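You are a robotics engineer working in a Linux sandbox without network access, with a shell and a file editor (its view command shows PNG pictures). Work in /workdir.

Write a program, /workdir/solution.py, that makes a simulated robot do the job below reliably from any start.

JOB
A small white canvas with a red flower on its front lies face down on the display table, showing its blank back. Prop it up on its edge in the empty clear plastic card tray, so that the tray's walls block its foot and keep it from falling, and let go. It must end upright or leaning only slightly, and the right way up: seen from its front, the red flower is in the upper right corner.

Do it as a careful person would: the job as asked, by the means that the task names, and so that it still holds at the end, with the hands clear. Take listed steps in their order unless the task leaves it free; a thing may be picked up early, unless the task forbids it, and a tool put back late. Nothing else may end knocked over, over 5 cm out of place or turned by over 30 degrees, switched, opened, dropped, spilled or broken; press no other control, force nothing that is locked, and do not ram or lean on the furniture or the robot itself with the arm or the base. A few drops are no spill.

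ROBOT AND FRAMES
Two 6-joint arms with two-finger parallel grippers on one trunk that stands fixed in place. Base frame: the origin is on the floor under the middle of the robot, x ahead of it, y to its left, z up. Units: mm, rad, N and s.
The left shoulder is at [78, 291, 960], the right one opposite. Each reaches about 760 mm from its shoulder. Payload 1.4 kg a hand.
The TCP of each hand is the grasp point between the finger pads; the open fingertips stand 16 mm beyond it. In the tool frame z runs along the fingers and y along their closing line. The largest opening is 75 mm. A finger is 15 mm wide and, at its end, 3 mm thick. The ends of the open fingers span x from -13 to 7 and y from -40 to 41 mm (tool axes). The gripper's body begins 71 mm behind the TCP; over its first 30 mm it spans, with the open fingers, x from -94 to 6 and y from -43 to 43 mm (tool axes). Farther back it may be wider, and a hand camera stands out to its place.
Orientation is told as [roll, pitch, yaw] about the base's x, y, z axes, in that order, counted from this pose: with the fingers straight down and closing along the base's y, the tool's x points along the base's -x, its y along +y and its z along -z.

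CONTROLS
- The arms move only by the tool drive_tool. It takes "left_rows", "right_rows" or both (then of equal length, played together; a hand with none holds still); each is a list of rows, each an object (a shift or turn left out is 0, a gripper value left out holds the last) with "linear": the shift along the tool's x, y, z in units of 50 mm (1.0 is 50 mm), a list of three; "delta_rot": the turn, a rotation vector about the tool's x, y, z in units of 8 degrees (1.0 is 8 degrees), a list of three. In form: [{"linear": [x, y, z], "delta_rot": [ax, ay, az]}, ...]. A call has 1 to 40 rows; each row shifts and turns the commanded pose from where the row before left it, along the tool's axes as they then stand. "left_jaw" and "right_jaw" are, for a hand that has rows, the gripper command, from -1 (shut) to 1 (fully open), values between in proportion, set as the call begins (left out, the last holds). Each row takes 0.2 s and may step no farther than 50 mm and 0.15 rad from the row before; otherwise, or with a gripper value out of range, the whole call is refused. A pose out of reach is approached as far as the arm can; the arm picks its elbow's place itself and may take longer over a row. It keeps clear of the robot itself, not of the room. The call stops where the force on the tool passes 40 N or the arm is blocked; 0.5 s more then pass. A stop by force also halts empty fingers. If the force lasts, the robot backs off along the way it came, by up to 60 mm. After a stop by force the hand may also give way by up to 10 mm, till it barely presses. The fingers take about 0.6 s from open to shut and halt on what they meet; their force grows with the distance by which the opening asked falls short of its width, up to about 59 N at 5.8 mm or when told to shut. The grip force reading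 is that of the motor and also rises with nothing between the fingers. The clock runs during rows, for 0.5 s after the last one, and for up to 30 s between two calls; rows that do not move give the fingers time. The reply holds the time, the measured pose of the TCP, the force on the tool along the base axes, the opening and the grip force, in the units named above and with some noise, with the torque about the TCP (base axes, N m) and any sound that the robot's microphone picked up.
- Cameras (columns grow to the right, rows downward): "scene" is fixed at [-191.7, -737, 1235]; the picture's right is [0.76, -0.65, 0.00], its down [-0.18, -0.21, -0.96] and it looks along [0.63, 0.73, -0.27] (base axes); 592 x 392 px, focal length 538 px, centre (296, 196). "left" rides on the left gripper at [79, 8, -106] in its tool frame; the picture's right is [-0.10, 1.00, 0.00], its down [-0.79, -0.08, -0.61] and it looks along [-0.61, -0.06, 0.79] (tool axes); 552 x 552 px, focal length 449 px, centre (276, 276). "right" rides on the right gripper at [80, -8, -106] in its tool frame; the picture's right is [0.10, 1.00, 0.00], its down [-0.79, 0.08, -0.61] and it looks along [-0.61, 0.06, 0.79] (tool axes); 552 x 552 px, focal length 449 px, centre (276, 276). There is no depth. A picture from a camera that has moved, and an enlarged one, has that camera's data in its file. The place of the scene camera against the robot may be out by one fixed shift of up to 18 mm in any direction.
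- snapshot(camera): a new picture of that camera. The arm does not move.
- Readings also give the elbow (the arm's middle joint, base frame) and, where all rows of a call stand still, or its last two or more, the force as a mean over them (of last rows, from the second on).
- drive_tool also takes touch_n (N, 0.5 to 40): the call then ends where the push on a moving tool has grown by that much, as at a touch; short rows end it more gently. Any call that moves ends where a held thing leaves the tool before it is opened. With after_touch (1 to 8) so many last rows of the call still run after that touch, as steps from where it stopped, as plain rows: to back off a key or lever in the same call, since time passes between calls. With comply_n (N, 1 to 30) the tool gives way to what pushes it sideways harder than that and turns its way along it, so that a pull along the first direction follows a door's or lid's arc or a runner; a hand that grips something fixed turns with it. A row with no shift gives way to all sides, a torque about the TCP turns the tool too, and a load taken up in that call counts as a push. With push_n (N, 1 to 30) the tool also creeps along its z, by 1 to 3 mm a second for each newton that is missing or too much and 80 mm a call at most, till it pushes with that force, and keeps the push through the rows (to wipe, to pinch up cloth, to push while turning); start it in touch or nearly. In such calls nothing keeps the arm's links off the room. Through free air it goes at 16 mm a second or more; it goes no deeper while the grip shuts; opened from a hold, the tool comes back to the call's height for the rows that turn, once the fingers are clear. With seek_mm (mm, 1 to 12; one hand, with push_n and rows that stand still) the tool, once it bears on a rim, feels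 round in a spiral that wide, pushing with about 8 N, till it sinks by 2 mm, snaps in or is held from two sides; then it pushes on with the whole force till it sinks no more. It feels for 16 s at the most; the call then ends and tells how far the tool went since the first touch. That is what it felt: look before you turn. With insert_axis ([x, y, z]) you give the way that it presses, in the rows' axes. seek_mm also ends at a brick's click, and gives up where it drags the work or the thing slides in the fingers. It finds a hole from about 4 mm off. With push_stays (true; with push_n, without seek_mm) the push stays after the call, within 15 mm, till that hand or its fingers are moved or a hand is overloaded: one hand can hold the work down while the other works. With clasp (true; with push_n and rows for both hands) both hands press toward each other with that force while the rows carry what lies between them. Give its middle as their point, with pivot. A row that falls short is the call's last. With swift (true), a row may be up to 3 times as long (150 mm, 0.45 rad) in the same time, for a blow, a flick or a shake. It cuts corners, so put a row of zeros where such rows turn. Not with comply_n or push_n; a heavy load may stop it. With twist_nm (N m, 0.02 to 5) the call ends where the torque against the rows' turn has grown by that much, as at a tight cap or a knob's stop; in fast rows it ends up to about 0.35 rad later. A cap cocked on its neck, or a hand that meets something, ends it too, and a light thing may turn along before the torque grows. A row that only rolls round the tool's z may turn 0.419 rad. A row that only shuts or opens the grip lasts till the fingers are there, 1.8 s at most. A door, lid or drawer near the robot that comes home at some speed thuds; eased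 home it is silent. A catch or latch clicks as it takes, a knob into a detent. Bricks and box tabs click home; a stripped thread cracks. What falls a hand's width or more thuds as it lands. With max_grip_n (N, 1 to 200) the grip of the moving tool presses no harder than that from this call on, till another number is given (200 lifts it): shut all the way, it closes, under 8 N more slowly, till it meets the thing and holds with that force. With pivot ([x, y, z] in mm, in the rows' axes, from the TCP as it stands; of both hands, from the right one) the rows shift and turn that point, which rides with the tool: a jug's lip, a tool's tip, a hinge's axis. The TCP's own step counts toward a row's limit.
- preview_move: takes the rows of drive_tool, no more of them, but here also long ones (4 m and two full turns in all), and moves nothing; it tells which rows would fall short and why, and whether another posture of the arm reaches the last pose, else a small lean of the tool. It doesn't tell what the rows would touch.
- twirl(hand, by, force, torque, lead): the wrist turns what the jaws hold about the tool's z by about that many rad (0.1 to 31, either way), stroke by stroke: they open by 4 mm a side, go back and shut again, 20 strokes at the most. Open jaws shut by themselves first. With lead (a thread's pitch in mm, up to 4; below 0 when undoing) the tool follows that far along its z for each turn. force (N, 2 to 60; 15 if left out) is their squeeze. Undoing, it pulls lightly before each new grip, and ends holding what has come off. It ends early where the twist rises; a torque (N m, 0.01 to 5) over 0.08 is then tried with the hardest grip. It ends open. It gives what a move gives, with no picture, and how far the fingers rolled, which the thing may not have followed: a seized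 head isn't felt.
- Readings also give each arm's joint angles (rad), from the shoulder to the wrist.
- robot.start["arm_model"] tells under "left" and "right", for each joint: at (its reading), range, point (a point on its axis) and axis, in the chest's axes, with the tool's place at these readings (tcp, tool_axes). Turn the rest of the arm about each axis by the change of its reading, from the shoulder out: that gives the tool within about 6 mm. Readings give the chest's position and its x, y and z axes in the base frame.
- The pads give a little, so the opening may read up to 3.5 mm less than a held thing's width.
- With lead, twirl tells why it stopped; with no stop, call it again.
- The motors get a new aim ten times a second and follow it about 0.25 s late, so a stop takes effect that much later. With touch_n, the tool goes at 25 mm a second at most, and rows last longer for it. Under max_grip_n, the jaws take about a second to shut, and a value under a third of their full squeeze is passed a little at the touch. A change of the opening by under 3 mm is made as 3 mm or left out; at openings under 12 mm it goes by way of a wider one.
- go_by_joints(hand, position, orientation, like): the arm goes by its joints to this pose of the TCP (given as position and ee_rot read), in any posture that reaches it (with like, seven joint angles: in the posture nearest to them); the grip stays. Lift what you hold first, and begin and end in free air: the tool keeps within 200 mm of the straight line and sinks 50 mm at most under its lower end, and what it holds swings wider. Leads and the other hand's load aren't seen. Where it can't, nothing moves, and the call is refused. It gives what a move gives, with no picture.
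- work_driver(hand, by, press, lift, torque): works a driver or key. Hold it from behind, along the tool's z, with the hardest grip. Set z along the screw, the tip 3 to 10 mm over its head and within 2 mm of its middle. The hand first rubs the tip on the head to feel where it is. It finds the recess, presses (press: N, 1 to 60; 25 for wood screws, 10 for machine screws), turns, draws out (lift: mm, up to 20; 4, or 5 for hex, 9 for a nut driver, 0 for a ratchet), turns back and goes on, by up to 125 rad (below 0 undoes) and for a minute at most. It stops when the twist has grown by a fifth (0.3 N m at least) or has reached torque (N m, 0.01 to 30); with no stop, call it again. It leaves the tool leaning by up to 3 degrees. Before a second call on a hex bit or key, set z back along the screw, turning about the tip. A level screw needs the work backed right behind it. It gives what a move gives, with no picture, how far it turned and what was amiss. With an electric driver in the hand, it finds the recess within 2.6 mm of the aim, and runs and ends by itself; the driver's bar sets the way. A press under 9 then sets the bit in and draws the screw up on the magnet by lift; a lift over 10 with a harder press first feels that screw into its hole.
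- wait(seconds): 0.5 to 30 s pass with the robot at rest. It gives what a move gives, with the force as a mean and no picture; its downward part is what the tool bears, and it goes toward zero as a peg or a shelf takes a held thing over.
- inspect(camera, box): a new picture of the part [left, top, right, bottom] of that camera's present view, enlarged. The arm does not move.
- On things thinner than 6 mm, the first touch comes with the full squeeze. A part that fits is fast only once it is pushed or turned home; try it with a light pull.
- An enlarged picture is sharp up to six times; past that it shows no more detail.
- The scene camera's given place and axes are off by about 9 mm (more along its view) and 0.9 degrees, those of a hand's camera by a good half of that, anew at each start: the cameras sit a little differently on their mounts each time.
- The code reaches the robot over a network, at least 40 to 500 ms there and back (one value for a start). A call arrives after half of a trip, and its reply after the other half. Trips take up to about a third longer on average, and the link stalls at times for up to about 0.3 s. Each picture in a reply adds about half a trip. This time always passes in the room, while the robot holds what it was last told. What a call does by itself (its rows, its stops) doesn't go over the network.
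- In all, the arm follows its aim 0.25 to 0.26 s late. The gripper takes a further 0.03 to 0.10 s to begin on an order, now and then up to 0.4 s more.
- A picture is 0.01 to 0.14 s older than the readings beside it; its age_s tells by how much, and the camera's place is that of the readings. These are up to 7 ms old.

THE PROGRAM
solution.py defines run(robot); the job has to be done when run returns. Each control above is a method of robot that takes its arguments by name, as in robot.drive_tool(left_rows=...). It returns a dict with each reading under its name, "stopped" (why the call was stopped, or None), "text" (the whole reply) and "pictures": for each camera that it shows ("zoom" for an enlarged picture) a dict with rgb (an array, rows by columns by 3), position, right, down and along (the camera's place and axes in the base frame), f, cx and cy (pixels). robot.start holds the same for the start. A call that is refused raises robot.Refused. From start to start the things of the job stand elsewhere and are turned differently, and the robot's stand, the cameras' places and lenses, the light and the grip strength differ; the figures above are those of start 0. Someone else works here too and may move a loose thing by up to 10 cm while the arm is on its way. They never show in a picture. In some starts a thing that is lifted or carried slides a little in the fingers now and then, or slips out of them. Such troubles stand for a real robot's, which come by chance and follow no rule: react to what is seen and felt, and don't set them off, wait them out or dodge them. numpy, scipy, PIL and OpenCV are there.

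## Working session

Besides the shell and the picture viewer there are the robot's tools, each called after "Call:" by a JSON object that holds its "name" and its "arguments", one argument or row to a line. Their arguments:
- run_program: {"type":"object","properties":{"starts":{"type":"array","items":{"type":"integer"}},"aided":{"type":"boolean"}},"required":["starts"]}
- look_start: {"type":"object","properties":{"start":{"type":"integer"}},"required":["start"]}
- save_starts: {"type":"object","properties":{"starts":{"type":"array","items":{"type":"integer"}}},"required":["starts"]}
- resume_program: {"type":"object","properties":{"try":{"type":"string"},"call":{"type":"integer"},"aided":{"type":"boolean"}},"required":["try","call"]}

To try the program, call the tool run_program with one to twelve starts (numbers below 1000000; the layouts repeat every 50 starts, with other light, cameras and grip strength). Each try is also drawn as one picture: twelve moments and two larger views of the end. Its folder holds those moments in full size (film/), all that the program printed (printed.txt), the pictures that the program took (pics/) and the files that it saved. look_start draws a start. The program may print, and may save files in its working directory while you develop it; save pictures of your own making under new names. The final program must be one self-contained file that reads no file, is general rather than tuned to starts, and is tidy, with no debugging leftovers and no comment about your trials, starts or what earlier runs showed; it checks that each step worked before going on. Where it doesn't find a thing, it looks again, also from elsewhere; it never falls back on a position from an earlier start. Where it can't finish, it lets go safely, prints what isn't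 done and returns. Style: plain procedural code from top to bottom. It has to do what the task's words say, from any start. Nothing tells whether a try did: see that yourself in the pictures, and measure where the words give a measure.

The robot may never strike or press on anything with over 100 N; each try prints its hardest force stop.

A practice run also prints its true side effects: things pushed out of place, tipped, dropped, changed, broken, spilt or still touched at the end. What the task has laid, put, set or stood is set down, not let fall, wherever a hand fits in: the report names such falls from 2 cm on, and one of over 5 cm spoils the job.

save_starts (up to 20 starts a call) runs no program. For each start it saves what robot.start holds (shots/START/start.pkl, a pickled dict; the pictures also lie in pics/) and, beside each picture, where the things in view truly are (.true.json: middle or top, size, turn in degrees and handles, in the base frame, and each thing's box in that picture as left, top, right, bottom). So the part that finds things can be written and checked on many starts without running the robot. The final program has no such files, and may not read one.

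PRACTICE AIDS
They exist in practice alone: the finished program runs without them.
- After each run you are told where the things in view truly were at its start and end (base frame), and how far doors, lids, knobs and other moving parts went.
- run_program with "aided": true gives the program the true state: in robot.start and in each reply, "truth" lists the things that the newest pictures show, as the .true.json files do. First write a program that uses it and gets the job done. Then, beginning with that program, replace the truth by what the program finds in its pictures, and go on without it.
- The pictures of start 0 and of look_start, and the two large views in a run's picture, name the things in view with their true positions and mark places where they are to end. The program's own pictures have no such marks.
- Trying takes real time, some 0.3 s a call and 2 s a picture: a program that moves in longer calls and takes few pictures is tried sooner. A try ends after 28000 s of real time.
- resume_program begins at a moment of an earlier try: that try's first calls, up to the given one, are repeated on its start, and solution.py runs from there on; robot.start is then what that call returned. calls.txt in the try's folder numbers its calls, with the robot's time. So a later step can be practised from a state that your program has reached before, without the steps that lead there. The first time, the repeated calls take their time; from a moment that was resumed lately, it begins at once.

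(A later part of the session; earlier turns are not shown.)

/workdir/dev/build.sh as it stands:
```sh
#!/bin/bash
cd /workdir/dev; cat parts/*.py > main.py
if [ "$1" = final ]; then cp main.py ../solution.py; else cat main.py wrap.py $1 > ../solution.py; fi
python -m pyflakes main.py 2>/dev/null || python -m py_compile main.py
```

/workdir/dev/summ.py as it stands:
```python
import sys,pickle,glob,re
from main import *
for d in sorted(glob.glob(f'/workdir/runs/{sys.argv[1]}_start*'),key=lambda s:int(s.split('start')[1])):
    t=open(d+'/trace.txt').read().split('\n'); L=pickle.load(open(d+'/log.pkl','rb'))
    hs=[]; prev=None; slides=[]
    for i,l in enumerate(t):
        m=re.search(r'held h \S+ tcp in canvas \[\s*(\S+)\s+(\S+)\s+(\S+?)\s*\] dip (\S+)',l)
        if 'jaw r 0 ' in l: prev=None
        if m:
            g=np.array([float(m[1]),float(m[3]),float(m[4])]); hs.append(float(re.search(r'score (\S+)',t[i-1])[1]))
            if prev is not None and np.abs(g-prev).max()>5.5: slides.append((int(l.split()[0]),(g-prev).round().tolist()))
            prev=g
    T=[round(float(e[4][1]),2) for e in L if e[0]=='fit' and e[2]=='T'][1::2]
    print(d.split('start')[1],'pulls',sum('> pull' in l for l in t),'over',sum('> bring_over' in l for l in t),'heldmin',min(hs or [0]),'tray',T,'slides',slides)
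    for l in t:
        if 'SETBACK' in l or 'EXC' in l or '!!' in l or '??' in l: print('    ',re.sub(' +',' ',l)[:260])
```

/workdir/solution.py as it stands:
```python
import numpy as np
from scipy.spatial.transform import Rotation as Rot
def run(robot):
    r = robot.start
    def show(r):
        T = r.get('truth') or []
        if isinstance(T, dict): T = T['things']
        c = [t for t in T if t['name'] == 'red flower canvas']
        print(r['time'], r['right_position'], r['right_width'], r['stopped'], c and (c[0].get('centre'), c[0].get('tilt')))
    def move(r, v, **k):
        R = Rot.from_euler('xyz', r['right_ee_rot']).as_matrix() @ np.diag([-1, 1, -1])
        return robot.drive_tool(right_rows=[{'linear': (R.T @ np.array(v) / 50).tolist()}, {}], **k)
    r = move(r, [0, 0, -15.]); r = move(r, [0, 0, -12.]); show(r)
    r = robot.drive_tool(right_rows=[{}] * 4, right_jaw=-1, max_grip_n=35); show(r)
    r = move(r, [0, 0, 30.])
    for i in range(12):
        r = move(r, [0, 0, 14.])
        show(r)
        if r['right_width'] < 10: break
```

Call:
{"name": "resume_program", "arguments": {
  "try": "027_start5",
  "call": 49,
  "aided": true
}}

```text
start 5: the program ran to its end; ended at 139 s after 14 calls; force stops 0; side effects: canvas red flower was dropped, not set down; picture: runs/029_start5/film.png
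truly, at the start (base frame, mm): red flower canvas middle [643.0, 31.0, 752.0], turned 180.0 degrees; right card tray top [640.0, -105.0, 742.0], turned 88.0 degrees; right acrylic card tray middle [640.0, -105.0, 785.0], turned 88.0 degrees; contact card bundle middle [661.0, -239.0, 773.0], turned -104.0 degrees; black loop flower middle [664.0, -363.0, 836.0], turned -89.0 degrees; business card stand middle [661.0, -239.0, 760.0], turned -104.0 degrees; picture sign middle [714.0, -252.0, 826.0], turned -104.0 degrees; workshop flyer pad middle [743.0, 202.0, 887.0], turned -95.0 degrees
truly, at the end (base frame, mm): red flower canvas middle [671.0, 18.0, 795.0], turned -94.0 degrees; right card tray top [640.0, -105.0, 742.0], turned 88.0 degrees; workshop flyer pad middle [743.0, 202.0, 887.0], turned -95.0 degrees; clipboard middle [746.0, 202.0, 889.0], turned -95.0 degrees; right acrylic card tray middle [640.0, -105.0, 785.0], turned 88.0 degrees; clipboard clip middle [788.0, 199.0, 1015.0], turned to -1.1 degrees (shut -3.0, open 25.0); wire easel middle [759.0, 201.0, 834.0], turned -95.0 degrees; white dahlia bouquet middle [888.0, -86.0, 988.0], turned -90.0 degrees; picture sign middle [714.0, -252.0, 826.0], turned -104.0 degrees; contact card bundle middle [661.0, -239.0, 773.0], turned -104.0 degrees; ribbed blue vase middle [900.0, -106.0, 863.0], turned -90.0 degrees; business card stand middle [661.0, -239.0, 760.0], turned -104.0 degrees; yellow daisy sprig middle [998.0, 55.0, 897.0], turned -89.0 degrees; wire flower middle [680.0, 369.0, 762.0], turned -90.0 degrees; wire flower middle [630.0, 466.0, 771.0], turned -102.0 degrees; black loop flower middle [664.0, -363.0, 836.0], turned -89.0 degrees
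truly, parts that move: clipboard clip turns from -3 (shut) to 25 (open) degrees: -1.1 at the start, -1.1 to -1.1 on the way, -1.1 at the end
121.2 [609.0, 44.4, 830.8] 51.5 None ([653.0, 39.0, 801.0], 0)
123.8 [608.7, 44.5, 828.4] 24.4 None ([653.0, 36.0, 801.0], 2)
126.2 [604.4, 39.6, 843.9] 24.4 None ([647.0, 32.0, 814.0], 3)
127.4 [604.3, 39.7, 858.1] 24.4 None ([647.0, 31.0, 828.0], 3)
129.1 [605.0, 39.5, 876.1] 24.4 None ([636.0, 31.0, 817.0], 21)
130.3 [603.1, 38.7, 886.1] 24.4 None ([635.0, 30.0, 826.0], 22)
131.5 [604.2, 38.7, 900.4] 24.4 None ([636.0, 30.0, 841.0], 22)
132.7 [604.4, 38.8, 914.8] 24.4 None ([636.0, 30.0, 856.0], 22)
134.4 [604.1, 38.4, 931.4] 24.0 None ([611.0, 30.0, 823.0], 49)
135.6 [605.1, 38.6, 947.3] 24.0 None ([613.0, 31.0, 840.0], 48)
136.8 [604.2, 38.9, 964.0] 24.0 None ([613.0, 31.0, 856.0], 48)
138.4 [603.9, 41.4, 985.3] 0.4 stopped in row 2 (right hand): the held thing left the tool; the commanded pose is now the measured one ([671.0, 24.0, 795.0], 90)
```

```bash
cd /workdir/dev; for r in 020 021 022 026 027; do echo == $r; python summ.py $r 2>&1 | cut -c1-200; done
```

```text
== 020
0 pulls 2 over 0 heldmin 1.22 tray [0.83] slides [(80, [0.0, 7.0, -3.0])]
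2 pulls 1 over 0 heldmin 0.77 tray [1.4] slides [(32, [1.0, -14.0, -2.0]), (63, [-1.0, 16.0, 6.0])]
3 pulls 1 over 0 heldmin 0 tray [1.31] slides []
== 021
1 pulls 2 over 1 heldmin 1.47 tray [1.05, 1.22, 1.09] slides [(58, [-1.0, 9.0, -7.0])]
2 pulls 2 over 1 heldmin 1.31 tray [1.03, 1.35, 1.47] slides []
3 pulls 1 over 1 heldmin 1.44 tray [1.6, 1.02, 1.24] slides []
25 pulls 3 over 1 heldmin 1.19 tray [1.31, 1.52, 1.56] slides []
== 022
4 pulls 2 over 3 heldmin 1.07 tray [1.03, 1.16, 1.37, 1.48, 1.5] slides [(59, [15.0, -13.0, 2.0]), (62, [-19.0, 1.0, -0.0])]
     104 201.8 SETBACK the canvas did not come down ['do_job', 'set_into_tray', 'set_down'] C=[674, -100, 805] y145.0 t2 T=[669, -104, 785] y145.0 t0
     106 209.6 EXC Setback('a pose is out of reach of the left arm') ['run', 'run', 'let_go', 'release', 'go'] 
6 pulls 3 over 2 heldmin 1.4 tray [1.17, 1.04, 0.95, 0.97] slides [(63, [5.0, -7.0, -1.0])]
      96 204.5 SETBACK the canvas did not come down ['do_job', 'set_into_tray', 'set_down'] C=[680, -63, 806] y-161.0 t2 T=[680, -67, 785] y-161.0 t0
      97 208.9 EXC Setback('a pose is out of reach of the left arm') ['run', 'run', 'let_go', 'release', 'go'] 
7 pulls 1 over 1 heldmin 1.11 tray [1.34, 1.17, 1.32] slides []
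      54 113.7 SETBACK the canvas was not seen in the hand ['do_job', 'set_into_tray', 'bring_over_tray', 'hold_at', 'see_held'] C=[607, -106, 930] y146.0 t9 T=[600, -105, 785] y144.0 t0
      56 121.7 EXC Setback('a pose is out of reach of the left arm') ['run', 'run', 'let_go', 'release', 'go'] 
8 pulls 2 over 1 heldmin 1.23 tray [1.33, 1.12, 1.13] slides [(54, [-2.0, -10.0, 1.0])]
9 pulls 2 over 1 heldmin 1.15 tray [1.15, 1.31, 1.29] slides [(56, [6.0, -8.0, -2.0]), (65, [-1.0, -6.0, -2.0])]
      77 154.7 SETBACK the canvas did not come down ['do_job', 'set_into_tray', 'set_down'] C=[676, -117, 806] y-174.0 t2 T=[674, -111, 785] y7.0 t0
      78 159.2 EXC Setback('a pose is out of reach of the left arm') ['run', 'run', 'let_go', 'release', 'go'] 
10 pulls 1 over 1 heldmin 1.28 tray [1.3, 1.47, 1.53] slides [(50, [6.0, -5.0, 1.0]), (52, [-6.0, 0.0, -0.0]), (63, [-6.0, 0.0, -1.0])]
16 pulls 2 over 1 heldmin 1.49 tray [1.42, 1.06, 0.88, 0.73, 0.6] slides []
      62 132.8 SETBACK the tray was not where it had been seen ['do_job', 'set_into_tray', 'bring_over_tray'] C=[668, -68, 921] y-150.0 t0 T=[679, -60, 785] y-149.0 t0
      83 187.5 SETBACK the canvas and the tray were not found ['do_job', 'survey'] C=[653, 94, 801] y-177.0 t0 T=[679, -60, 742] y-149.0 tNone
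      98 218.7 SETBACK the canvas and the tray were not found ['do_job', 'survey'] C=[653, 94, 801] y-177.0 t0 T=[679, -60, 742] y-149.0 tNone
17 pulls 4 over 0 heldmin 0 tray [1.17, 1.16, 1.17] slides []
      21 46.1 SETBACK the canvas's far edge is out of reach ['do_job', 'draw_over_edge', 'pull'] C=[668, -37, 752] y180.0 t90 T=[622, -149, 785] y-19.0 t0
      34 77.1 SETBACK the canvas's far edge is out of reach ['do_job', 'draw_over_edge', 'pull'] C=[668, -37, 752] y180.0 t90 T=[622, -149, 785] y-19.0 t0
      47 108.9 SETBACK the canvas's far edge is out of reach ['do_job', 'draw_over_edge', 'pull'] C=[668, -37, 752] y180.0 t90 T=[622, -149, 785] y-19.0 t0
33 pulls 0 over 0 heldmin 0 tray [0.74, 0.37, 0.72] slides []
      5 12.2 SETBACK a pose is out of reach of the left arm ['do_job', 'survey', 'go'] C=[642, -19, 752] y-180.0 t90 T=[751, -110, 742] y1.0 tNone
      12 25.5 SETBACK a pose is out of reach of the left arm ['do_job', 'survey', 'go'] C=[642, -19, 752] y-180.0 t90 T=[751, -110, 742] y1.0 tNone
      19 38.9 SETBACK a pose is out of reach of the left arm ['do_job', 'survey', 'go'] C=[642, -19, 752] y-180.0 t90 T=[751, -110, 742] y1.0 tNone
34 pulls 2 over 0 heldmin 0 tray [0.78, 0.87, 0.92, 0.59] slides []
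      5 11.3 SETBACK a pose is out of reach of the left arm ['do_job', 'survey', 'go'] C=[642, 31, 752] y-180.0 t90 T=[751, -60, 742] y1.0 tNone
      12 24.7 SETBACK a pose is out of reach of the left arm ['do_job', 'survey', 'go'] C=[642, 31, 752] y-180.0 t90 T=[751, -60, 742] y1.0 tNone
      43 98.8 SETBACK the canvas was not where it had been seen ['do_job', 'pick_up'] C=[623, 30, 752] y-175.0 t90 T=[751, -60, 785] y1.0 t0
      44 102.4 EXC Setback('a pose is out of reach of the left arm') ['run', 'run', 'let_go', 'release', 'go'] 
== 026
4 pulls 2 over 1 heldmin 1.17 tray [0.98, 1.22, 1.18, 0.78] slides []
6 pulls 2 over 1 heldmin 1.82 tray [1.17, 1.11, 1.05, 0.81, 0.57, 0.7, 0.31, 1.04] slides []
      76 159.9 SETBACK the canvas was not seen upright in the tray ['do_job', 'check_result'] C=[690, -60, 804] y-161.0 t0 T=[689, -65, 785] y-162.0 t0
7 pulls 1 over 1 heldmin 1.59 tray [1.35, 1.1, 1.09, 0.87] slides [(44, [0.0, -8.0, 0.0])]
16 pulls 2 over 1 heldmin 1.07 tray [1.42, 1.12, 1.13, 1.03] slides [(56, [-18.0, -1.0, 1.0])]
21 pulls 2 over 2 heldmin 0.93 tray [1.25, 0.86, 1.12, 1.11, 1.07, 1.31, 1.31, 1.32, 1.28] slides [(72, [-23.0, 22.0, -0.0]), (74, [-6.0, 7.0, -3.0]), (76, [-13.0, 3.0, -6.0])]
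      78 164.9 SETBACK the canvas was not seen in the hand ['do_job', 'set_into_tray', 'hold_at', 'see_held'] C=[599, -50, 969] y159.0 t16 T=[632, -108, 785] y151.0 t0
      94 205.2 SETBACK the canvas was not where it had been seen ['do_job', 'start_watching', 'find_again'] C=[593, 66, 801] y-172.0 t0 T=[632, -108, 785] y151.0 t0
     105 228.3 SETBACK the canvas was not where it had been seen ['do_job', 'start_watching', 'find_again'] C=[593, 66, 801] y-172.0 t0 T=[632, -108, 785] y151.0 t0
     116 251.6 SETBACK the canvas was not where it had been seen ['do_job', 'start_watching', 'find_again'] C=[593, 66, 801] y-172.0 t0 T=[632, -108, 785] y151.0 t0
     127 274.8 SETBACK the canvas was not where it had been seen ['do_job', 'start_watching', 'find_again'] C=[593, 66, 801] y-172.0 t0 T=[632, -108, 785] y151.0 t0
33 pulls 2 over 1 heldmin 1.89 tray [0.74, 0.93, 1.31, 1.29, 0.59, 0.59, 0.86, 0.56, 0.81, 0.58, 0.86, 0.59, 0.84] slides []
      79 160.9 SETBACK the canvas was not seen upright in the tray ['do_job', 'check_result'] C=[751, -111, 804] y-179.0 t0 T=[749, -111, 785] y1.0 t0
     104 222.2 SETBACK the canvas and the tray were not found ['do_job', 'survey'] C=[751, -111, 804] y-179.0 t0 T=[749, -111, 742] y1.0 tNone
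     126 270.3 SETBACK the canvas and the tray were not found ['do_job', 'survey'] C=[751, -111, 804] y-179.0 t0 T=[749, -111, 742] y1.0 tNone
     148 318.4 SETBACK the canvas and the tray were not found ['do_job', 'survey'] C=[751, -111, 804] y-179.0 t0 T=[749, -111, 742] y1.0 tNone
     170 366.6 SETBACK the canvas and the tray were not found ['do_job', 'survey'] C=[751, -111, 804] y-179.0 t0 T=[749, -111, 742] y1.0 tNone
34 pulls 2 over 1 heldmin 1.74 tray [0.79, 1.12, 1.08, 1.02, 0.61, 0.66, 0.82, 0.55, 0.58, 0.39, 0.77, 0.77, 0.71, 0.54, 0.25, 0.77, 0.86, 0.34, 0.55, 0.74, 0.76, 0.53, 0.25] slides [(60, [-4.0, 3.0, 
      79 159.1 SETBACK the canvas was not seen upright in the tray ['do_job', 'check_result'] C=[750, -62, 804] y-179.0 t0 T=[748, -60, 785] y1.0 t0
     107 228.3 SETBACK the canvas and the tray were not found ['do_job', 'survey'] C=[750, -62, 804] y-179.0 t0 T=[748, -60, 742] y1.0 tNone
     132 285.6 SETBACK the canvas and the tray were not found ['do_job', 'survey'] C=[750, -62, 804] y-179.0 t0 T=[748, -60, 742] y1.0 tNone
     156 339.2 SETBACK the canvas and the tray were not found ['do_job', 'survey'] C=[750, -62, 804] y-179.0 t0 T=[748, -60, 742] y1.0 tNone
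     180 391.1 SETBACK the canvas and the tray were not found ['do_job', 'survey'] C=[750, -62, 804] y-179.0 t0 T=[748, -60, 742] y1.0 tNone
35 pulls 3 over 1 heldmin 1.68 tray [1.28, 1.24, 1.22, 0.39, 1.0] slides []
      84 172.1 SETBACK the canvas was not seen upright in the tray ['do_job', 'check_result'] C=[704, -14, 804] y180.0 t0 T=[701, -11, 785] y0.0 t0
== 027
5 pulls 2 over 0 heldmin 1.72 tray [1.08, 0.78, 0.57, 0.66, 0.55] slides []
      52 125.9 !! stopped in row 14 (right hand): the held thing left the tool; the commanded pose is now the measured one {'heard': 'thud'}
      52 125.9 SETBACK stopped in row 14 (right hand): the held thing left the tool; the commanded pose is now the measured one ['do_job', 'set_into_tray', 'carry', 'go', 'drive'] C=[300, -18, 75] y-7
      67 158.3 SETBACK the canvas was not where it had been seen ['do_job', 'start_watching', 'find_again'] C=[301, -15, 77] y-3.0 t114 T=[640, -105, 785] y88.0 t0
      79 182.7 SETBACK the canvas was not where it had been seen ['do_job', 'start_watching', 'find_again'] C=[301, -15, 77] y-3.0 t114 T=[640, -105, 785] y88.0 t0
      99 229.7 SETBACK the canvas and the tray were not found ['do_job', 'survey'] C=[301, -15, 77] y-3.0 t114 T=[640, -105, 785] y88.0 t0
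     119 274.8 SETBACK the canvas and the tray were not found ['do_job', 'survey'] C=[301, -15, 77] y-3.0 t114 T=[640, -105, 785] y88.0 t0
21 pulls 2 over 1 heldmin 1.58 tray [1.25, 1.11, 1.15, 0.68] slides [(66, [-11.0, 6.0, 2.0])]
26 pulls 2 over 1 heldmin 1.67 tray [1.37, 1.25, 1.15, 0.94] slides [(53, [-6.0, 2.0, -0.0]), (67, [0.0, -9.0, -1.0]), (69, [0.0, 9.0, 1.0])]
28 pulls 3 over 1 heldmin 1.88 tray [1.21, 1.09, 1.2, 1.39] slides []
      79 168.1 SETBACK a pose is out of reach of the right arm ['do_job', 'set_into_tray', 'release', 'go'] C=[629, -102, 804] y-99.0 t0 T=[628, -102, 785] y90.0 t0
32 pulls 3 over 1 heldmin 1.72 tray [1.32, 1.22, 1.26, 0.85] slides []
33 pulls 2 over 1 heldmin 1.57 tray [0.8, 1.04, 0.89, 0.66, 0.81, 0.35] slides []
36 pulls 1 over 1 heldmin 1.64 tray [1.01, 0.85, 0.44, 0.59, 0.45] slides []
37 pulls 2 over 1 heldmin 1.73 tray [1.2, 1.12, 1.12, 0.63] slides []
```

```bash
cd /workdir/dev; ./build.sh
```

```text
(no output)
```

Call:
{"name": "run_program", "arguments": {
  "starts": [62,63,64,65,68,69,70,72,73,74,77,79],
  "aided": true
}}

```text
start 62: the program ran to its end; ended at 174 s after 88 calls; force stops 0; side effects: none; picture: runs/030_start62/film.png
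truly, at the start (base frame, mm): red flower canvas middle [643.0, 31.0, 752.0], turned 180.0 degrees; right card tray top [663.0, -94.0, 742.0], turned 2.0 degrees; right acrylic card tray middle [663.0, -94.0, 785.0], turned 2.0 degrees; contact card bundle middle [661.0, -239.0, 773.0], turned -104.0 degrees; black loop flower middle [664.0, -363.0, 836.0], turned -89.0 degrees; business card stand middle [661.0, -239.0, 760.0], turned -104.0 degrees; picture sign middle [714.0, -252.0, 826.0], turned -104.0 degrees
truly, at the end (base frame, mm): red flower canvas middle [662.0, -96.0, 804.0], turned -179.0 degrees; right card tray top [659.0, -94.0, 742.0], turned 2.0 degrees; black loop flower middle [664.0, -363.0, 836.0], turned -89.0 degrees; wire flower middle [630.0, 466.0, 771.0], turned -102.0 degrees; contact card bundle middle [661.0, -239.0, 773.0], turned -104.0 degrees; small clear bottle middle [684.0, -388.0, 789.0], turned -90.0 degrees; wire flower middle [680.0, 369.0, 762.0], turned -90.0 degrees; picture sign middle [714.0, -252.0, 826.0], turned -104.0 degrees; business card stand middle [661.0, -239.0, 760.0], turned -104.0 degrees; workshop flyer pad middle [743.0, 202.0, 887.0], turned -95.0 degrees; clipboard middle [746.0, 202.0, 889.0], turned -95.0 degrees; potted scarlet roses middle [685.0, 559.0, 813.0], turned -90.0 degrees; clipboard clip middle [788.0, 199.0, 1015.0], turned to -1.1 degrees (shut -3.0, open 25.0); mixed rose bunch middle [823.0, -366.0, 955.0], turned -90.0 degrees
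truly, parts that move: clipboard clip turns from -3 (shut) to 25 (open) degrees: -1.1 at the start, -1.1 to -1.1 on the way, -1.1 at the end
Setback: the canvas was not seen upright in the tray.
Done: the canvas stands upright in the tray.

start 63: the program ran to its end; ended at 121 s after 64 calls; force stops 0; side effects: none; picture: runs/030_start63/film.png
truly, at the start (base frame, mm): red flower canvas middle [593.0, 31.0, 752.0], turned 180.0 degrees; right card tray top [615.0, -111.0, 742.0], turned 170.0 degrees; black loop flower middle [614.0, -363.0, 836.0], turned -89.0 degrees; right acrylic card tray middle [615.0, -111.0, 785.0], turned 170.0 degrees; contact card bundle middle [611.0, -239.0, 773.0], turned -104.0 degrees; picture sign middle [664.0, -252.0, 826.0], turned -104.0 degrees; business card stand middle [611.0, -239.0, 760.0], turned -104.0 degrees
truly, at the end (base frame, mm): red flower canvas middle [614.0, -102.0, 804.0], turned 171.0 degrees; right card tray top [610.0, -109.0, 742.0], turned 170.0 degrees; right acrylic card tray middle [610.0, -109.0, 785.0], turned 170.0 degrees; contact card bundle middle [611.0, -239.0, 773.0], turned -104.0 degrees; picture sign middle [664.0, -252.0, 826.0], turned -104.0 degrees; business card stand middle [611.0, -239.0, 760.0], turned -104.0 degrees; workshop flyer pad middle [693.0, 202.0, 887.0], turned -95.0 degrees; clipboard middle [696.0, 202.0, 889.0], turned -95.0 degrees; clipboard clip middle [738.0, 199.0, 1015.0], turned to -1.1 degrees (shut -3.0, open 25.0); black loop flower middle [614.0, -363.0, 836.0], turned -89.0 degrees; wire easel middle [709.0, 201.0, 834.0], turned -95.0 degrees; ribbed blue vase middle [850.0, -106.0, 863.0], turned -90.0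 degrees; white dahlia bouquet middle [838.0, -86.0, 988.0], turned -90.0 degrees; small clear bottle middle [634.0, -388.0, 789.0], turned -90.0 degrees; black pen middle [802.0, -275.0, 745.0], turned -72.0 degrees; mixed rose bunch middle [773.0, -366.0, 955.0], turned -90.0 degrees
truly, parts that move: clipboard clip turns from -3 (shut) to 25 (open) degrees: -1.1 at the start, -1.1 to -1.1 on the way, -1.1 at the end
Done: the canvas stands upright in the tray.

start 64: the program ran to its end; ended at 156 s after 81 calls; force stops 0; side effects: none; picture: runs/030_start64/film.png
truly, at the start (base frame, mm): red flower canvas middle [643.0, 31.0, 752.0], turned 180.0 degrees; right card tray top [661.0, -133.0, 742.0], turned 1.0 degrees; black loop flower middle [664.0, -363.0, 836.0], turned -89.0 degrees; right acrylic card tray middle [661.0, -133.0, 785.0], turned 1.0 degrees; contact card bundle middle [661.0, -239.0, 773.0], turned -104.0 degrees
truly, at the end (base frame, mm): red flower canvas middle [658.0, -131.0, 804.0], turned -180.0 degrees; right card tray top [655.0, -135.0, 742.0], turned 0.0 degrees; right acrylic card tray middle [655.0, -135.0, 785.0], turned 0.0 degrees; picture sign middle [714.0, -252.0, 826.0], turned -104.0 degrees; black loop flower middle [664.0, -363.0, 836.0], turned -89.0 degrees; workshop flyer pad middle [743.0, 202.0, 887.0], turned -95.0 degrees; clipboard middle [746.0, 202.0, 889.0], turned -95.0 degrees; clipboard clip middle [788.0, 199.0, 1015.0], turned to -1.1 degrees (shut -3.0, open 25.0); wire easel middle [759.0, 201.0, 834.0], turned -95.0 degrees; small clear bottle middle [684.0, -388.0, 789.0], turned -90.0 degrees; white dahlia bouquet middle [888.0, -86.0, 988.0],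 turned -90.0 degrees; ribbed blue vase middle [900.0, -106.0, 863.0], turned -90.0 degrees; mixed rose bunch middle [823.0, -366.0, 955.0], turned -90.0 degrees; black pen middle [852.0, -275.0, 745.0], turned -72.0 degrees; gold-necked bottle middle [826.0, -386.0, 869.0], turned -90.0 degrees
truly, parts that move: clipboard clip turns from -3 (shut) to 25 (open) degrees: -1.1 at the start, -1.1 to -1.1 on the way, -1.1 at the end; card spinner carousel turns from 0 (shut) to 360 (open) degrees: 0 at the start, 0 to 0 on the way, 0 at the end
Done: the canvas stands upright in the tray.

start 65: the program ran to its end; ended at 1003 s after 432 calls; force stops 0; side effects: none; picture: runs/030_start65/film.png
truly, at the start (base frame, mm): red flower canvas middle [593.0, 31.0, 752.0], turned 180.0 degrees; right card tray top [612.0, -94.0, 742.0], turned 166.0 degrees; right acrylic card tray middle [612.0, -94.0, 785.0], turned 166.0 degrees; wire flower middle [580.0, 466.0, 771.0], turned -102.0 degrees; contact card bundle middle [611.0, -239.0, 773.0], turned -104.0 degrees; picture sign middle [664.0, -252.0, 826.0], turned -104.0 degrees; black loop flower middle [614.0, -363.0, 836.0], turned -89.0 degrees; business card stand middle [611.0, -239.0, 760.0], turned -104.0 degrees; potted scarlet roses middle [635.0, 559.0, 813.0], turned -90.0 degrees; wire flower middle [630.0, 369.0, 762.0], turned -90.0 degrees
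truly, at the end (base frame, mm): red flower canvas middle [575.0, 28.0, 752.0], turned -179.0 degrees; right card tray top [612.0, -94.0, 742.0], turned 166.0 degrees; black loop flower middle [614.0, -363.0, 836.0], turned -89.0 degrees; contact card bundle middle [611.0, -239.0, 773.0], turned -104.0 degrees; small clear bottle middle [634.0, -388.0, 789.0], turned -90.0 degrees; picture sign middle [664.0, -252.0, 826.0], turned -104.0 degrees; wire flower middle [630.0, 369.0, 762.0], turned -90.0 degrees; business card stand middle [611.0, -239.0, 760.0], turned -104.0 degrees; workshop flyer pad middle [688.0, 207.0, 883.0], turned -95.0 degrees; clipboard middle [691.0, 206.0, 885.0], turned -95.0 degrees; mixed rose bunch middle [773.0, -366.0, 955.0], turned -90.0 degrees; clipboard clip middle [741.0, 202.0, 1007.0], turned to -0.9 degrees (shut -3.0, open 25.0); potted scarlet roses middle [635.0, 559.0, 813.0], turned -90.0 degrees; right acrylic card tray middle [612.0, -94.0, 785.0], turned 166.0 degrees; wire easel middle [709.0, 201.0, 834.0], turned -95.0 degrees; gold-necked bottle middle [776.0, -386.0, 869.0], turned -90.0 degrees
truly, parts that move: clipboard clip turns from -3 (shut) to 25 (open) degrees: -1.1 at the start, -1.1 to -0.9 on the way, -0.9 at the end
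Setback: the canvas did not come over the table's edge.
Setback: the canvas did not come over the table's edge.
Setback: the canvas did not come over the table's edge.
Setback: the canvas did not come over the table's edge.
Setback: the canvas did not come over the table's edge.
Not done: the canvas does not stand upright in the tray.

start 68: the program ran to its end; ended at 178 s after 85 calls; force stops 0; side effects: none; picture: runs/030_start68/film.png
truly, at the start (base frame, mm): red flower canvas middle [593.0, 81.0, 752.0], turned 180.0 degrees; right card tray top [638.0, -52.0, 742.0], turned -4.0 degrees; black loop flower middle [614.0, -313.0, 836.0], turned -89.0 degrees; contact card bundle middle [611.0, -189.0, 773.0], turned -104.0 degrees; picture sign middle [664.0, -202.0, 826.0], turned -104.0 degrees; business card stand middle [611.0, -189.0, 760.0], turned -104.0 degrees; right acrylic card tray middle [638.0, -52.0, 785.0], turned -4.0 degrees; workshop flyer pad middle [693.0, 252.0, 887.0], turned -95.0 degrees; clipboard middle [697.0, 252.0, 889.0], turned -95.0 degrees
truly, at the end (base frame, mm): red flower canvas middle [639.0, -54.0, 804.0], turned 176.0 degrees; right card tray top [636.0, -52.0, 742.0], turned -4.0 degrees; right acrylic card tray middle [636.0, -52.0, 785.0], turned -4.0 degrees; contact card bundle middle [611.0, -189.0, 773.0], turned -104.0 degrees; picture sign middle [664.0, -202.0, 826.0], turned -104.0 degrees; business card stand middle [611.0, -189.0, 760.0], turned -104.0 degrees; workshop flyer pad middle [693.0, 252.0, 887.0], turned -95.0 degrees; clipboard middle [696.0, 252.0, 889.0], turned -95.0 degrees; clipboard clip middle [738.0, 249.0, 1015.0], turned to -1.1 degrees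 (shut -3.0, open 25.0); black loop flower middle [614.0, -313.0, 836.0], turned -89.0 degrees; wire flower middle [630.0, 419.0, 762.0], turned -90.0 degrees; wire flower middle [580.0, 516.0, 771.0], turned -102.0 degrees; wire easel middle [709.0, 251.0, 834.0], turned -95.0 degrees; ribbed blue vase middle [850.0, -56.0, 863.0], turned -90.0 degrees; white dahlia bouquet middle [838.0, -36.0, 988.0], turned -90.0 degrees; small clear bottle middle [634.0, -338.0, 789.0], turned -90.0 degrees
truly, parts that move: clipboard clip turns from -3 (shut) to 25 (open) degrees: -1.1 at the start, -1.1 to -1.1 on the way, -1.1 at the end
Done: the canvas stands upright in the tray.

start 69: the program ran to its end; ended at 124 s after 64 calls; force stops 0; side effects: none; picture: runs/030_start69/film.png
truly, at the start (base frame, mm): red flower canvas middle [593.0, 31.0, 752.0], turned 180.0 degrees; right card tray top [634.0, -125.0, 742.0], turned -174.0 degrees; black loop flower middle [614.0, -363.0, 836.0], turned -89.0 degrees; contact card bundle middle [611.0, -239.0, 773.0], turned -104.0 degrees; picture sign middle [664.0, -252.0, 826.0], turned -104.0 degrees; business card stand middle [611.0, -239.0, 760.0], turned -104.0 degrees; wire flower middle [580.0, 466.0, 771.0], turned -102.0 degrees; right acrylic card tray middle [634.0, -125.0, 785.0], turned -174.0 degrees; small clear bottle middle [634.0, -388.0, 789.0], turned -90.0 degrees; potted scarlet roses middle [635.0, 559.0, 813.0], turned -90.0 degrees; wire flower middle [630.0, 369.0, 762.0], turned -90.0 degrees
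truly, at the end (base frame, mm): red flower canvas middle [633.0, -118.0, 804.0], turned -174.0 degrees; right card tray top [631.0, -125.0, 742.0], turned -174.0 degrees; right acrylic card tray middle [631.0, -125.0, 785.0], turned -174.0 degrees; contact card bundle middle [611.0, -239.0, 773.0], turned -104.0 degrees; picture sign middle [664.0, -252.0, 826.0], turned -104.0 degrees; business card stand middle [611.0, -239.0, 760.0], turned -104.0 degrees; black loop flower middle [614.0, -363.0, 836.0], turned -89.0 degrees; workshop flyer pad middle [693.0, 202.0, 887.0], turned -95.0 degrees; clipboard middle [696.0, 202.0, 889.0], turned -95.0 degrees; clipboard clip middle [738.0, 199.0, 1015.0], turned to -1.1 degrees (shut -3.0, open 25.0); small clear bottle middle [634.0, -388.0, 789.0], turned -90.0 degrees; wire easel middle [709.0, 201.0, 834.0], turned -95.0 degrees; ribbed blue vase middle [850.0, -106.0, 863.0], turned -90.0 degrees; white dahlia bouquet middle [838.0, -86.0, 988.0], turned -90.0 degrees; black pen middle [802.0, -275.0, 745.0], turned -72.0 degrees; gold-necked bottle middle [776.0, -386.0, 869.0], turned -90.0 degrees
truly, parts that move: clipboard clip turns from -3 (shut) to 25 (open) degrees: -1.1 at the start, -1.1 to -1.1 on the way, -1.1 at the end; card spinner carousel turns from 0 (shut) to 360 (open) degrees: 0 at the start, 0 to 0 on the way, 0 at the end
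Done: the canvas stands upright in the tray.

start 70: the program ran to its end; ended at 235 s after 98 calls; force stops 0; side effects: none; picture: runs/030_start70/film.png
truly, at the start (base frame, mm): red flower canvas middle [593.0, 31.0, 752.0], turned 180.0 degrees; right card tray top [633.0, -89.0, 742.0], turned -3.0 degrees; contact card bundle middle [611.0, -239.0, 773.0], turned -104.0 degrees; black loop flower middle [614.0, -363.0, 836.0], turned -89.0 degrees; picture sign middle [664.0, -252.0, 826.0], turned -104.0 degrees; business card stand middle [611.0, -239.0, 760.0], turned -104.0 degrees; right acrylic card tray middle [633.0, -89.0, 785.0], turned -3.0 degrees
truly, at the end (base frame, mm): red flower canvas middle [632.0, -92.0, 804.0], turned 178.0 degrees; right card tray top [629.0, -89.0, 742.0], turned -2.0 degrees; black loop flower middle [614.0, -363.0, 836.0], turned -89.0 degrees; contact card bundle middle [611.0, -239.0, 773.0], turned -104.0 degrees; picture sign middle [664.0, -252.0, 826.0], turned -104.0 degrees; small clear bottle middle [634.0, -388.0, 789.0], turned -90.0 degrees; wire flower middle [630.0, 369.0, 762.0], turned -90.0 degrees; business card stand middle [611.0, -239.0, 760.0], turned -104.0 degrees; workshop flyer pad middle [693.0, 202.0, 887.0], turned -95.0 degrees; clipboard middle [696.0, 202.0, 889.0], turned -95.0 degrees; mixed rose bunch middle [773.0, -366.0, 955.0], turned -90.0 degrees; clipboard clip middle [738.0, 199.0, 1015.0], turned to -1.1 degrees (shut -3.0, open 25.0); wire easel middle [709.0, 201.0, 834.0], turned -95.0 degrees; gold-necked bottle middle [776.0, -386.0, 869.0], turned -90.0 degrees; right acrylic card tray middle [629.0, -89.0, 785.0], turned -2.0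 degrees
truly, parts that move: clipboard clip turns from -3 (shut) to 25 (open) degrees: -1.1 at the start, -1.1 to -1.1 on the way, -1.1 at the end; card spinner carousel turns from 0 (shut) to 360 (open) degrees: 0 at the start, 0 to 0 on the way, 0 at the end
Setback: the canvas was not seen upright in the tray.
Done: the canvas stands upright in the tray.

start 72: the program ran to its end; ended at 142 s after 73 calls; force stops 0; side effects: none; picture: runs/030_start72/film.png
truly, at the start (base frame, mm): red flower canvas middle [593.0, 31.0, 752.0], turned 180.0 degrees; right card tray top [602.0, -112.0, 742.0], turned 8.0 degrees; wire flower middle [580.0, 466.0, 771.0], turned -102.0 degrees; potted scarlet roses middle [635.0, 559.0, 813.0], turned -90.0 degrees; wire flower middle [630.0, 369.0, 762.0], turned -90.0 degrees; right acrylic card tray middle [602.0, -112.0, 785.0], turned 8.0 degrees
truly, at the end (base frame, mm): red flower canvas middle [602.0, -120.0, 804.0], turned -172.0 degrees; right card tray top [598.0, -114.0, 742.0], turned 8.0 degrees; right acrylic card tray middle [598.0, -114.0, 785.0], turned 8.0 degrees; contact card bundle middle [611.0, -239.0, 773.0], turned -104.0 degrees; picture sign middle [664.0, -252.0, 826.0], turned -104.0 degrees; business card stand middle [611.0, -239.0, 760.0], turned -104.0 degrees; black loop flower middle [614.0, -363.0, 836.0], turned -89.0 degrees; workshop flyer pad middle [693.0, 202.0, 887.0], turned -95.0 degrees; clipboard middle [696.0, 202.0, 889.0], turned -95.0 degrees; clipboard clip middle [738.0, 199.0, 1015.0], turned to -1.1 degrees (shut -3.0, open 25.0); wire flower middle [630.0, 369.0, 762.0], turned -90.0 degrees; wire flower middle [580.0,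 466.0, 771.0], turned -102.0 degrees; wire easel middle [709.0, 201.0, 834.0], turned -95.0 degrees; small clear bottle middle [634.0, -388.0, 789.0], turned -90.0 degrees; white dahlia bouquet middle [838.0, -86.0, 988.0], turned -90.0 degrees; ribbed blue vase middle [850.0, -106.0, 863.0], turned -90.0 degrees
truly, parts that move: clipboard clip turns from -3 (shut) to 25 (open) degrees: -1.1 at the start, -1.1 to -1.1 on the way, -1.1 at the end
Done: the canvas stands upright in the tray.

start 73: the program ran to its end; ended at 147 s after 73 calls; force stops 0; side effects: none; picture: runs/030_start73/film.png
truly, at the start (base frame, mm): red flower canvas middle [593.0, 31.0, 752.0], turned 180.0 degrees; right card tray top [607.0, -97.0, 742.0], turned 178.0 degrees; workshop flyer pad middle [693.0, 202.0, 887.0], turned -95.0 degrees; clipboard middle [697.0, 202.0, 889.0], turned -95.0 degrees; black loop flower middle [614.0, -363.0, 836.0], turned -89.0 degrees; right acrylic card tray middle [607.0, -97.0, 785.0], turned 178.0 degrees; contact card bundle middle [611.0, -239.0, 773.0], turned -104.0 degrees; picture sign middle [664.0, -252.0, 826.0], turned -104.0 degrees; business card stand middle [611.0, -239.0, 760.0], turned -104.0 degrees; clipboard clip middle [738.0, 199.0, 1015.0], turned to -1.1 degrees (shut -3.0, open 25.0); wire easel middle [709.0, 201.0, 834.0], turned -95.0 degrees
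truly, at the end (base frame, mm): red flower canvas middle [606.0, -90.0, 804.0], turned 177.0 degrees; right card tray top [603.0, -96.0, 742.0], turned 177.0 degrees; right acrylic card tray middle [603.0, -96.0, 785.0], turned 177.0 degrees; contact card bundle middle [611.0, -239.0, 773.0], turned -104.0 degrees; picture sign middle [664.0, -252.0, 826.0], turned -104.0 degrees; business card stand middle [611.0, -239.0, 760.0], turned -104.0 degrees; workshop flyer pad middle [693.0, 202.0, 887.0], turned -95.0 degrees; clipboard middle [696.0, 202.0, 889.0], turned -95.0 degrees; clipboard clip middle [738.0, 199.0, 1015.0], turned to -1.1 degrees (shut -3.0, open 25.0); black loop flower middle [614.0, -363.0, 836.0], turned -89.0 degrees; wire easel middle [709.0, 201.0, 834.0], turned -95.0 degrees; small clear bottle middle [634.0, -388.0, 789.0], turned -90.0 degrees; ribbed blue vase middle [850.0, -106.0, 863.0], turned -90.0 degrees; white dahlia bouquet middle [838.0, -86.0, 988.0], turned -90.0 degrees; black pen middle [802.0, -275.0, 745.0], turned -72.0 degrees; mixed rose bunch middle [773.0, -366.0, 955.0], turned -90.0 degrees
truly, parts that move: clipboard clip turns from -3 (shut) to 25 (open) degrees: -1.1 at the start, -1.1 to -1.1 on the way, -1.1 at the end; card spinner carousel turns from 0 (shut) to 360 (open) degrees: 0 at the start, 0 to 0 on the way, 0 at the end
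Done: the canvas stands upright in the tray.

start 74: the program ran to its end; ended at 418 s after 174 calls; force stops 0; side effects: none; picture: runs/030_start74/film.png
truly, at the start (base frame, mm): red flower canvas middle [593.0, 31.0, 752.0], turned 180.0 degrees; right card tray top [619.0, -92.0, 742.0], turned -10.0 degrees; contact card bundle middle [611.0, -239.0, 773.0], turned -104.0 degrees; black loop flower middle [614.0, -363.0, 836.0], turned -89.0 degrees; right acrylic card tray middle [619.0, -92.0, 785.0], turned -10.0 degrees; picture sign middle [664.0, -252.0, 826.0], turned -104.0 degrees; workshop flyer pad middle [693.0, 202.0, 887.0], turned -95.0 degrees; business card stand middle [611.0, -239.0, 760.0], turned -104.0 degrees; clipboard middle [697.0, 202.0, 889.0], turned -95.0 degrees; clipboard clip middle [738.0, 199.0, 1015.0], turned to -1.1 degrees (shut -3.0, open 25.0); wire easel middle [709.0, 201.0, 834.0], turned -95.0 degrees
truly, at the end (base frame, mm): red flower canvas middle [615.0, -93.0, 804.0], turned 171.0 degrees; right card tray top [613.0, -91.0, 742.0], turned -9.0 degrees; black loop flower middle [614.0, -363.0, 836.0], turned -89.0 degrees; wire flower middle [580.0, 466.0, 771.0], turned -102.0 degrees; contact card bundle middle [611.0, -239.0, 773.0], turned -104.0 degrees; picture sign middle [664.0, -252.0, 826.0], turned -104.0 degrees; small clear bottle middle [634.0, -388.0, 789.0], turned -90.0 degrees; wire flower middle [630.0, 369.0, 762.0], turned -90.0 degrees; business card stand middle [611.0, -239.0, 760.0], turned -104.0 degrees; workshop flyer pad middle [693.0, 202.0, 887.0], turned -95.0 degrees; clipboard middle [696.0, 202.0, 889.0], turned -95.0 degrees; clipboard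 clip middle [738.0, 199.0, 1015.0], turned to -1.1 degrees (shut -3.0, open 25.0); mixed rose bunch middle [773.0, -366.0, 955.0], turned -90.0 degrees; potted scarlet roses middle [635.0, 559.0, 813.0], turned -90.0 degrees; wire easel middle [709.0, 201.0, 834.0], turned -95.0 degrees; right acrylic card tray middle [613.0, -90.0, 785.0], turned -9.0 degrees
truly, parts that move: clipboard clip turns from -3 (shut) to 25 (open) degrees: -1.1 at the start, -1.1 to -1.1 on the way, -1.1 at the end
Setback: the canvas was not seen upright in the tray.
Setback: the canvas and the tray were not found.
Setback: the canvas and the tray were not found.
Setback: the canvas is turned so that it cannot be set upright.
Setback: the canvas and the tray were not found.
Not done: the canvas does not stand upright in the tray.

start 77: the program ran to its end; ended at 153 s after 65 calls; force stops 0; side effects: none; picture: runs/030_start77/film.png
truly, at the start (base frame, mm): red flower canvas middle [593.0, 31.0, 752.0], turned 180.0 degrees; right card tray top [622.0, -98.0, 742.0], turned 8.0 degrees; black loop flower middle [614.0, -363.0, 836.0], turned -89.0 degrees; contact card bundle middle [611.0, -239.0, 773.0], turned -104.0 degrees; picture sign middle [664.0, -252.0, 826.0], turned -104.0 degrees; right acrylic card tray middle [622.0, -98.0, 785.0], turned 8.0 degrees; business card stand middle [611.0, -239.0, 760.0], turned -104.0 degrees
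truly, at the end (base frame, mm): red flower canvas middle [620.0, -99.0, 804.0], turned -172.0 degrees; right card tray top [617.0, -101.0, 742.0], turned 8.0 degrees; right acrylic card tray middle [617.0, -101.0, 785.0], turned 8.0 degrees; contact card bundle middle [611.0, -239.0, 773.0], turned -104.0 degrees; picture sign middle [664.0, -252.0, 826.0], turned -104.0 degrees; business card stand middle [611.0, -239.0, 760.0], turned -104.0 degrees; workshop flyer pad middle [693.0, 202.0, 887.0], turned -95.0 degrees; clipboard middle [696.0, 202.0, 889.0], turned -95.0 degrees; black loop flower middle [614.0, -363.0, 836.0], turned -89.0 degrees; clipboard clip middle [738.0, 199.0, 1015.0], turned to -1.1 degrees (shut -3.0, open 25.0); wire easel middle [709.0, 201.0, 834.0], turned -95.0 degrees; small clear bottle middle [634.0, -388.0, 789.0], turned -90.0 degrees; ribbed blue vase middle [850.0, -106.0, 863.0], turned -90.0 degrees; white dahlia bouquet middle [838.0, -86.0, 988.0], turned -90.0 degrees; black pen middle [802.0, -275.0, 745.0], turned -72.0 degrees; gold-necked bottle middle [776.0, -386.0, 869.0], turned -90.0 degrees
truly, parts that move: clipboard clip turns from -3 (shut) to 25 (open) degrees: -1.1 at the start, -1.1 to -1.1 on the way, -1.1 at the end
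Done: the canvas stands upright in the tray.

start 79: the program ran to its end; ended at 183 s after 81 calls; force stops 0; side effects: none; picture: runs/030_start79/film.png
truly, at the start (base frame, mm): red flower canvas middle [643.0, 31.0, 752.0], turned 180.0 degrees; right card tray top [654.0, -106.0, 742.0], turned 170.0 degrees; right acrylic card tray middle [654.0, -106.0, 785.0], turned 170.0 degrees; contact card bundle middle [661.0, -239.0, 773.0], turned -104.0 degrees; black loop flower middle [664.0, -363.0, 836.0], turned -89.0 degrees; business card stand middle [661.0, -239.0, 760.0], turned -104.0 degrees; picture sign middle [714.0, -252.0, 826.0], turned -104.0 degrees
truly, at the end (base frame, mm): red flower canvas middle [722.0, 23.0, 752.0], turned -179.0 degrees; right card tray top [654.0, -106.0, 742.0], turned 170.0 degrees; black loop flower middle [664.0, -363.0, 836.0], turned -89.0 degrees; contact card bundle middle [661.0, -239.0, 773.0], turned -104.0 degrees; small clear bottle middle [684.0, -388.0, 789.0], turned -90.0 degrees; picture sign middle [714.0, -252.0, 826.0], turned -104.0 degrees; business card stand middle [661.0, -239.0, 760.0], turned -104.0 degrees; workshop flyer pad middle [743.0, 202.0, 887.0], turned -95.0 degrees; clipboard middle [746.0, 202.0, 889.0], turned -95.0 degrees; right acrylic card tray middle [654.0, -106.0, 785.0], turned 170.0 degrees; clipboard clip middle [788.0, 199.0, 1015.0], turned to -1.1 degrees (shut -3.0, open 25.0); mixed rose bunch middle [823.0, -366.0, 955.0], turned -90.0 degrees
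truly, parts that move: clipboard clip turns from -3 (shut) to 25 (open) degrees: -1.1 at the start, -1.1 to -1.1 on the way, -1.1 at the end
Setback: the work is out of reach of the left arm.
Setback: the work is out of reach of the left arm.
Setback: the work is out of reach of the left arm.
Setback: the work is out of reach of the left arm.
Setback: the work is out of reach of the left arm.
Not done: the canvas does not stand upright in the tray.
```

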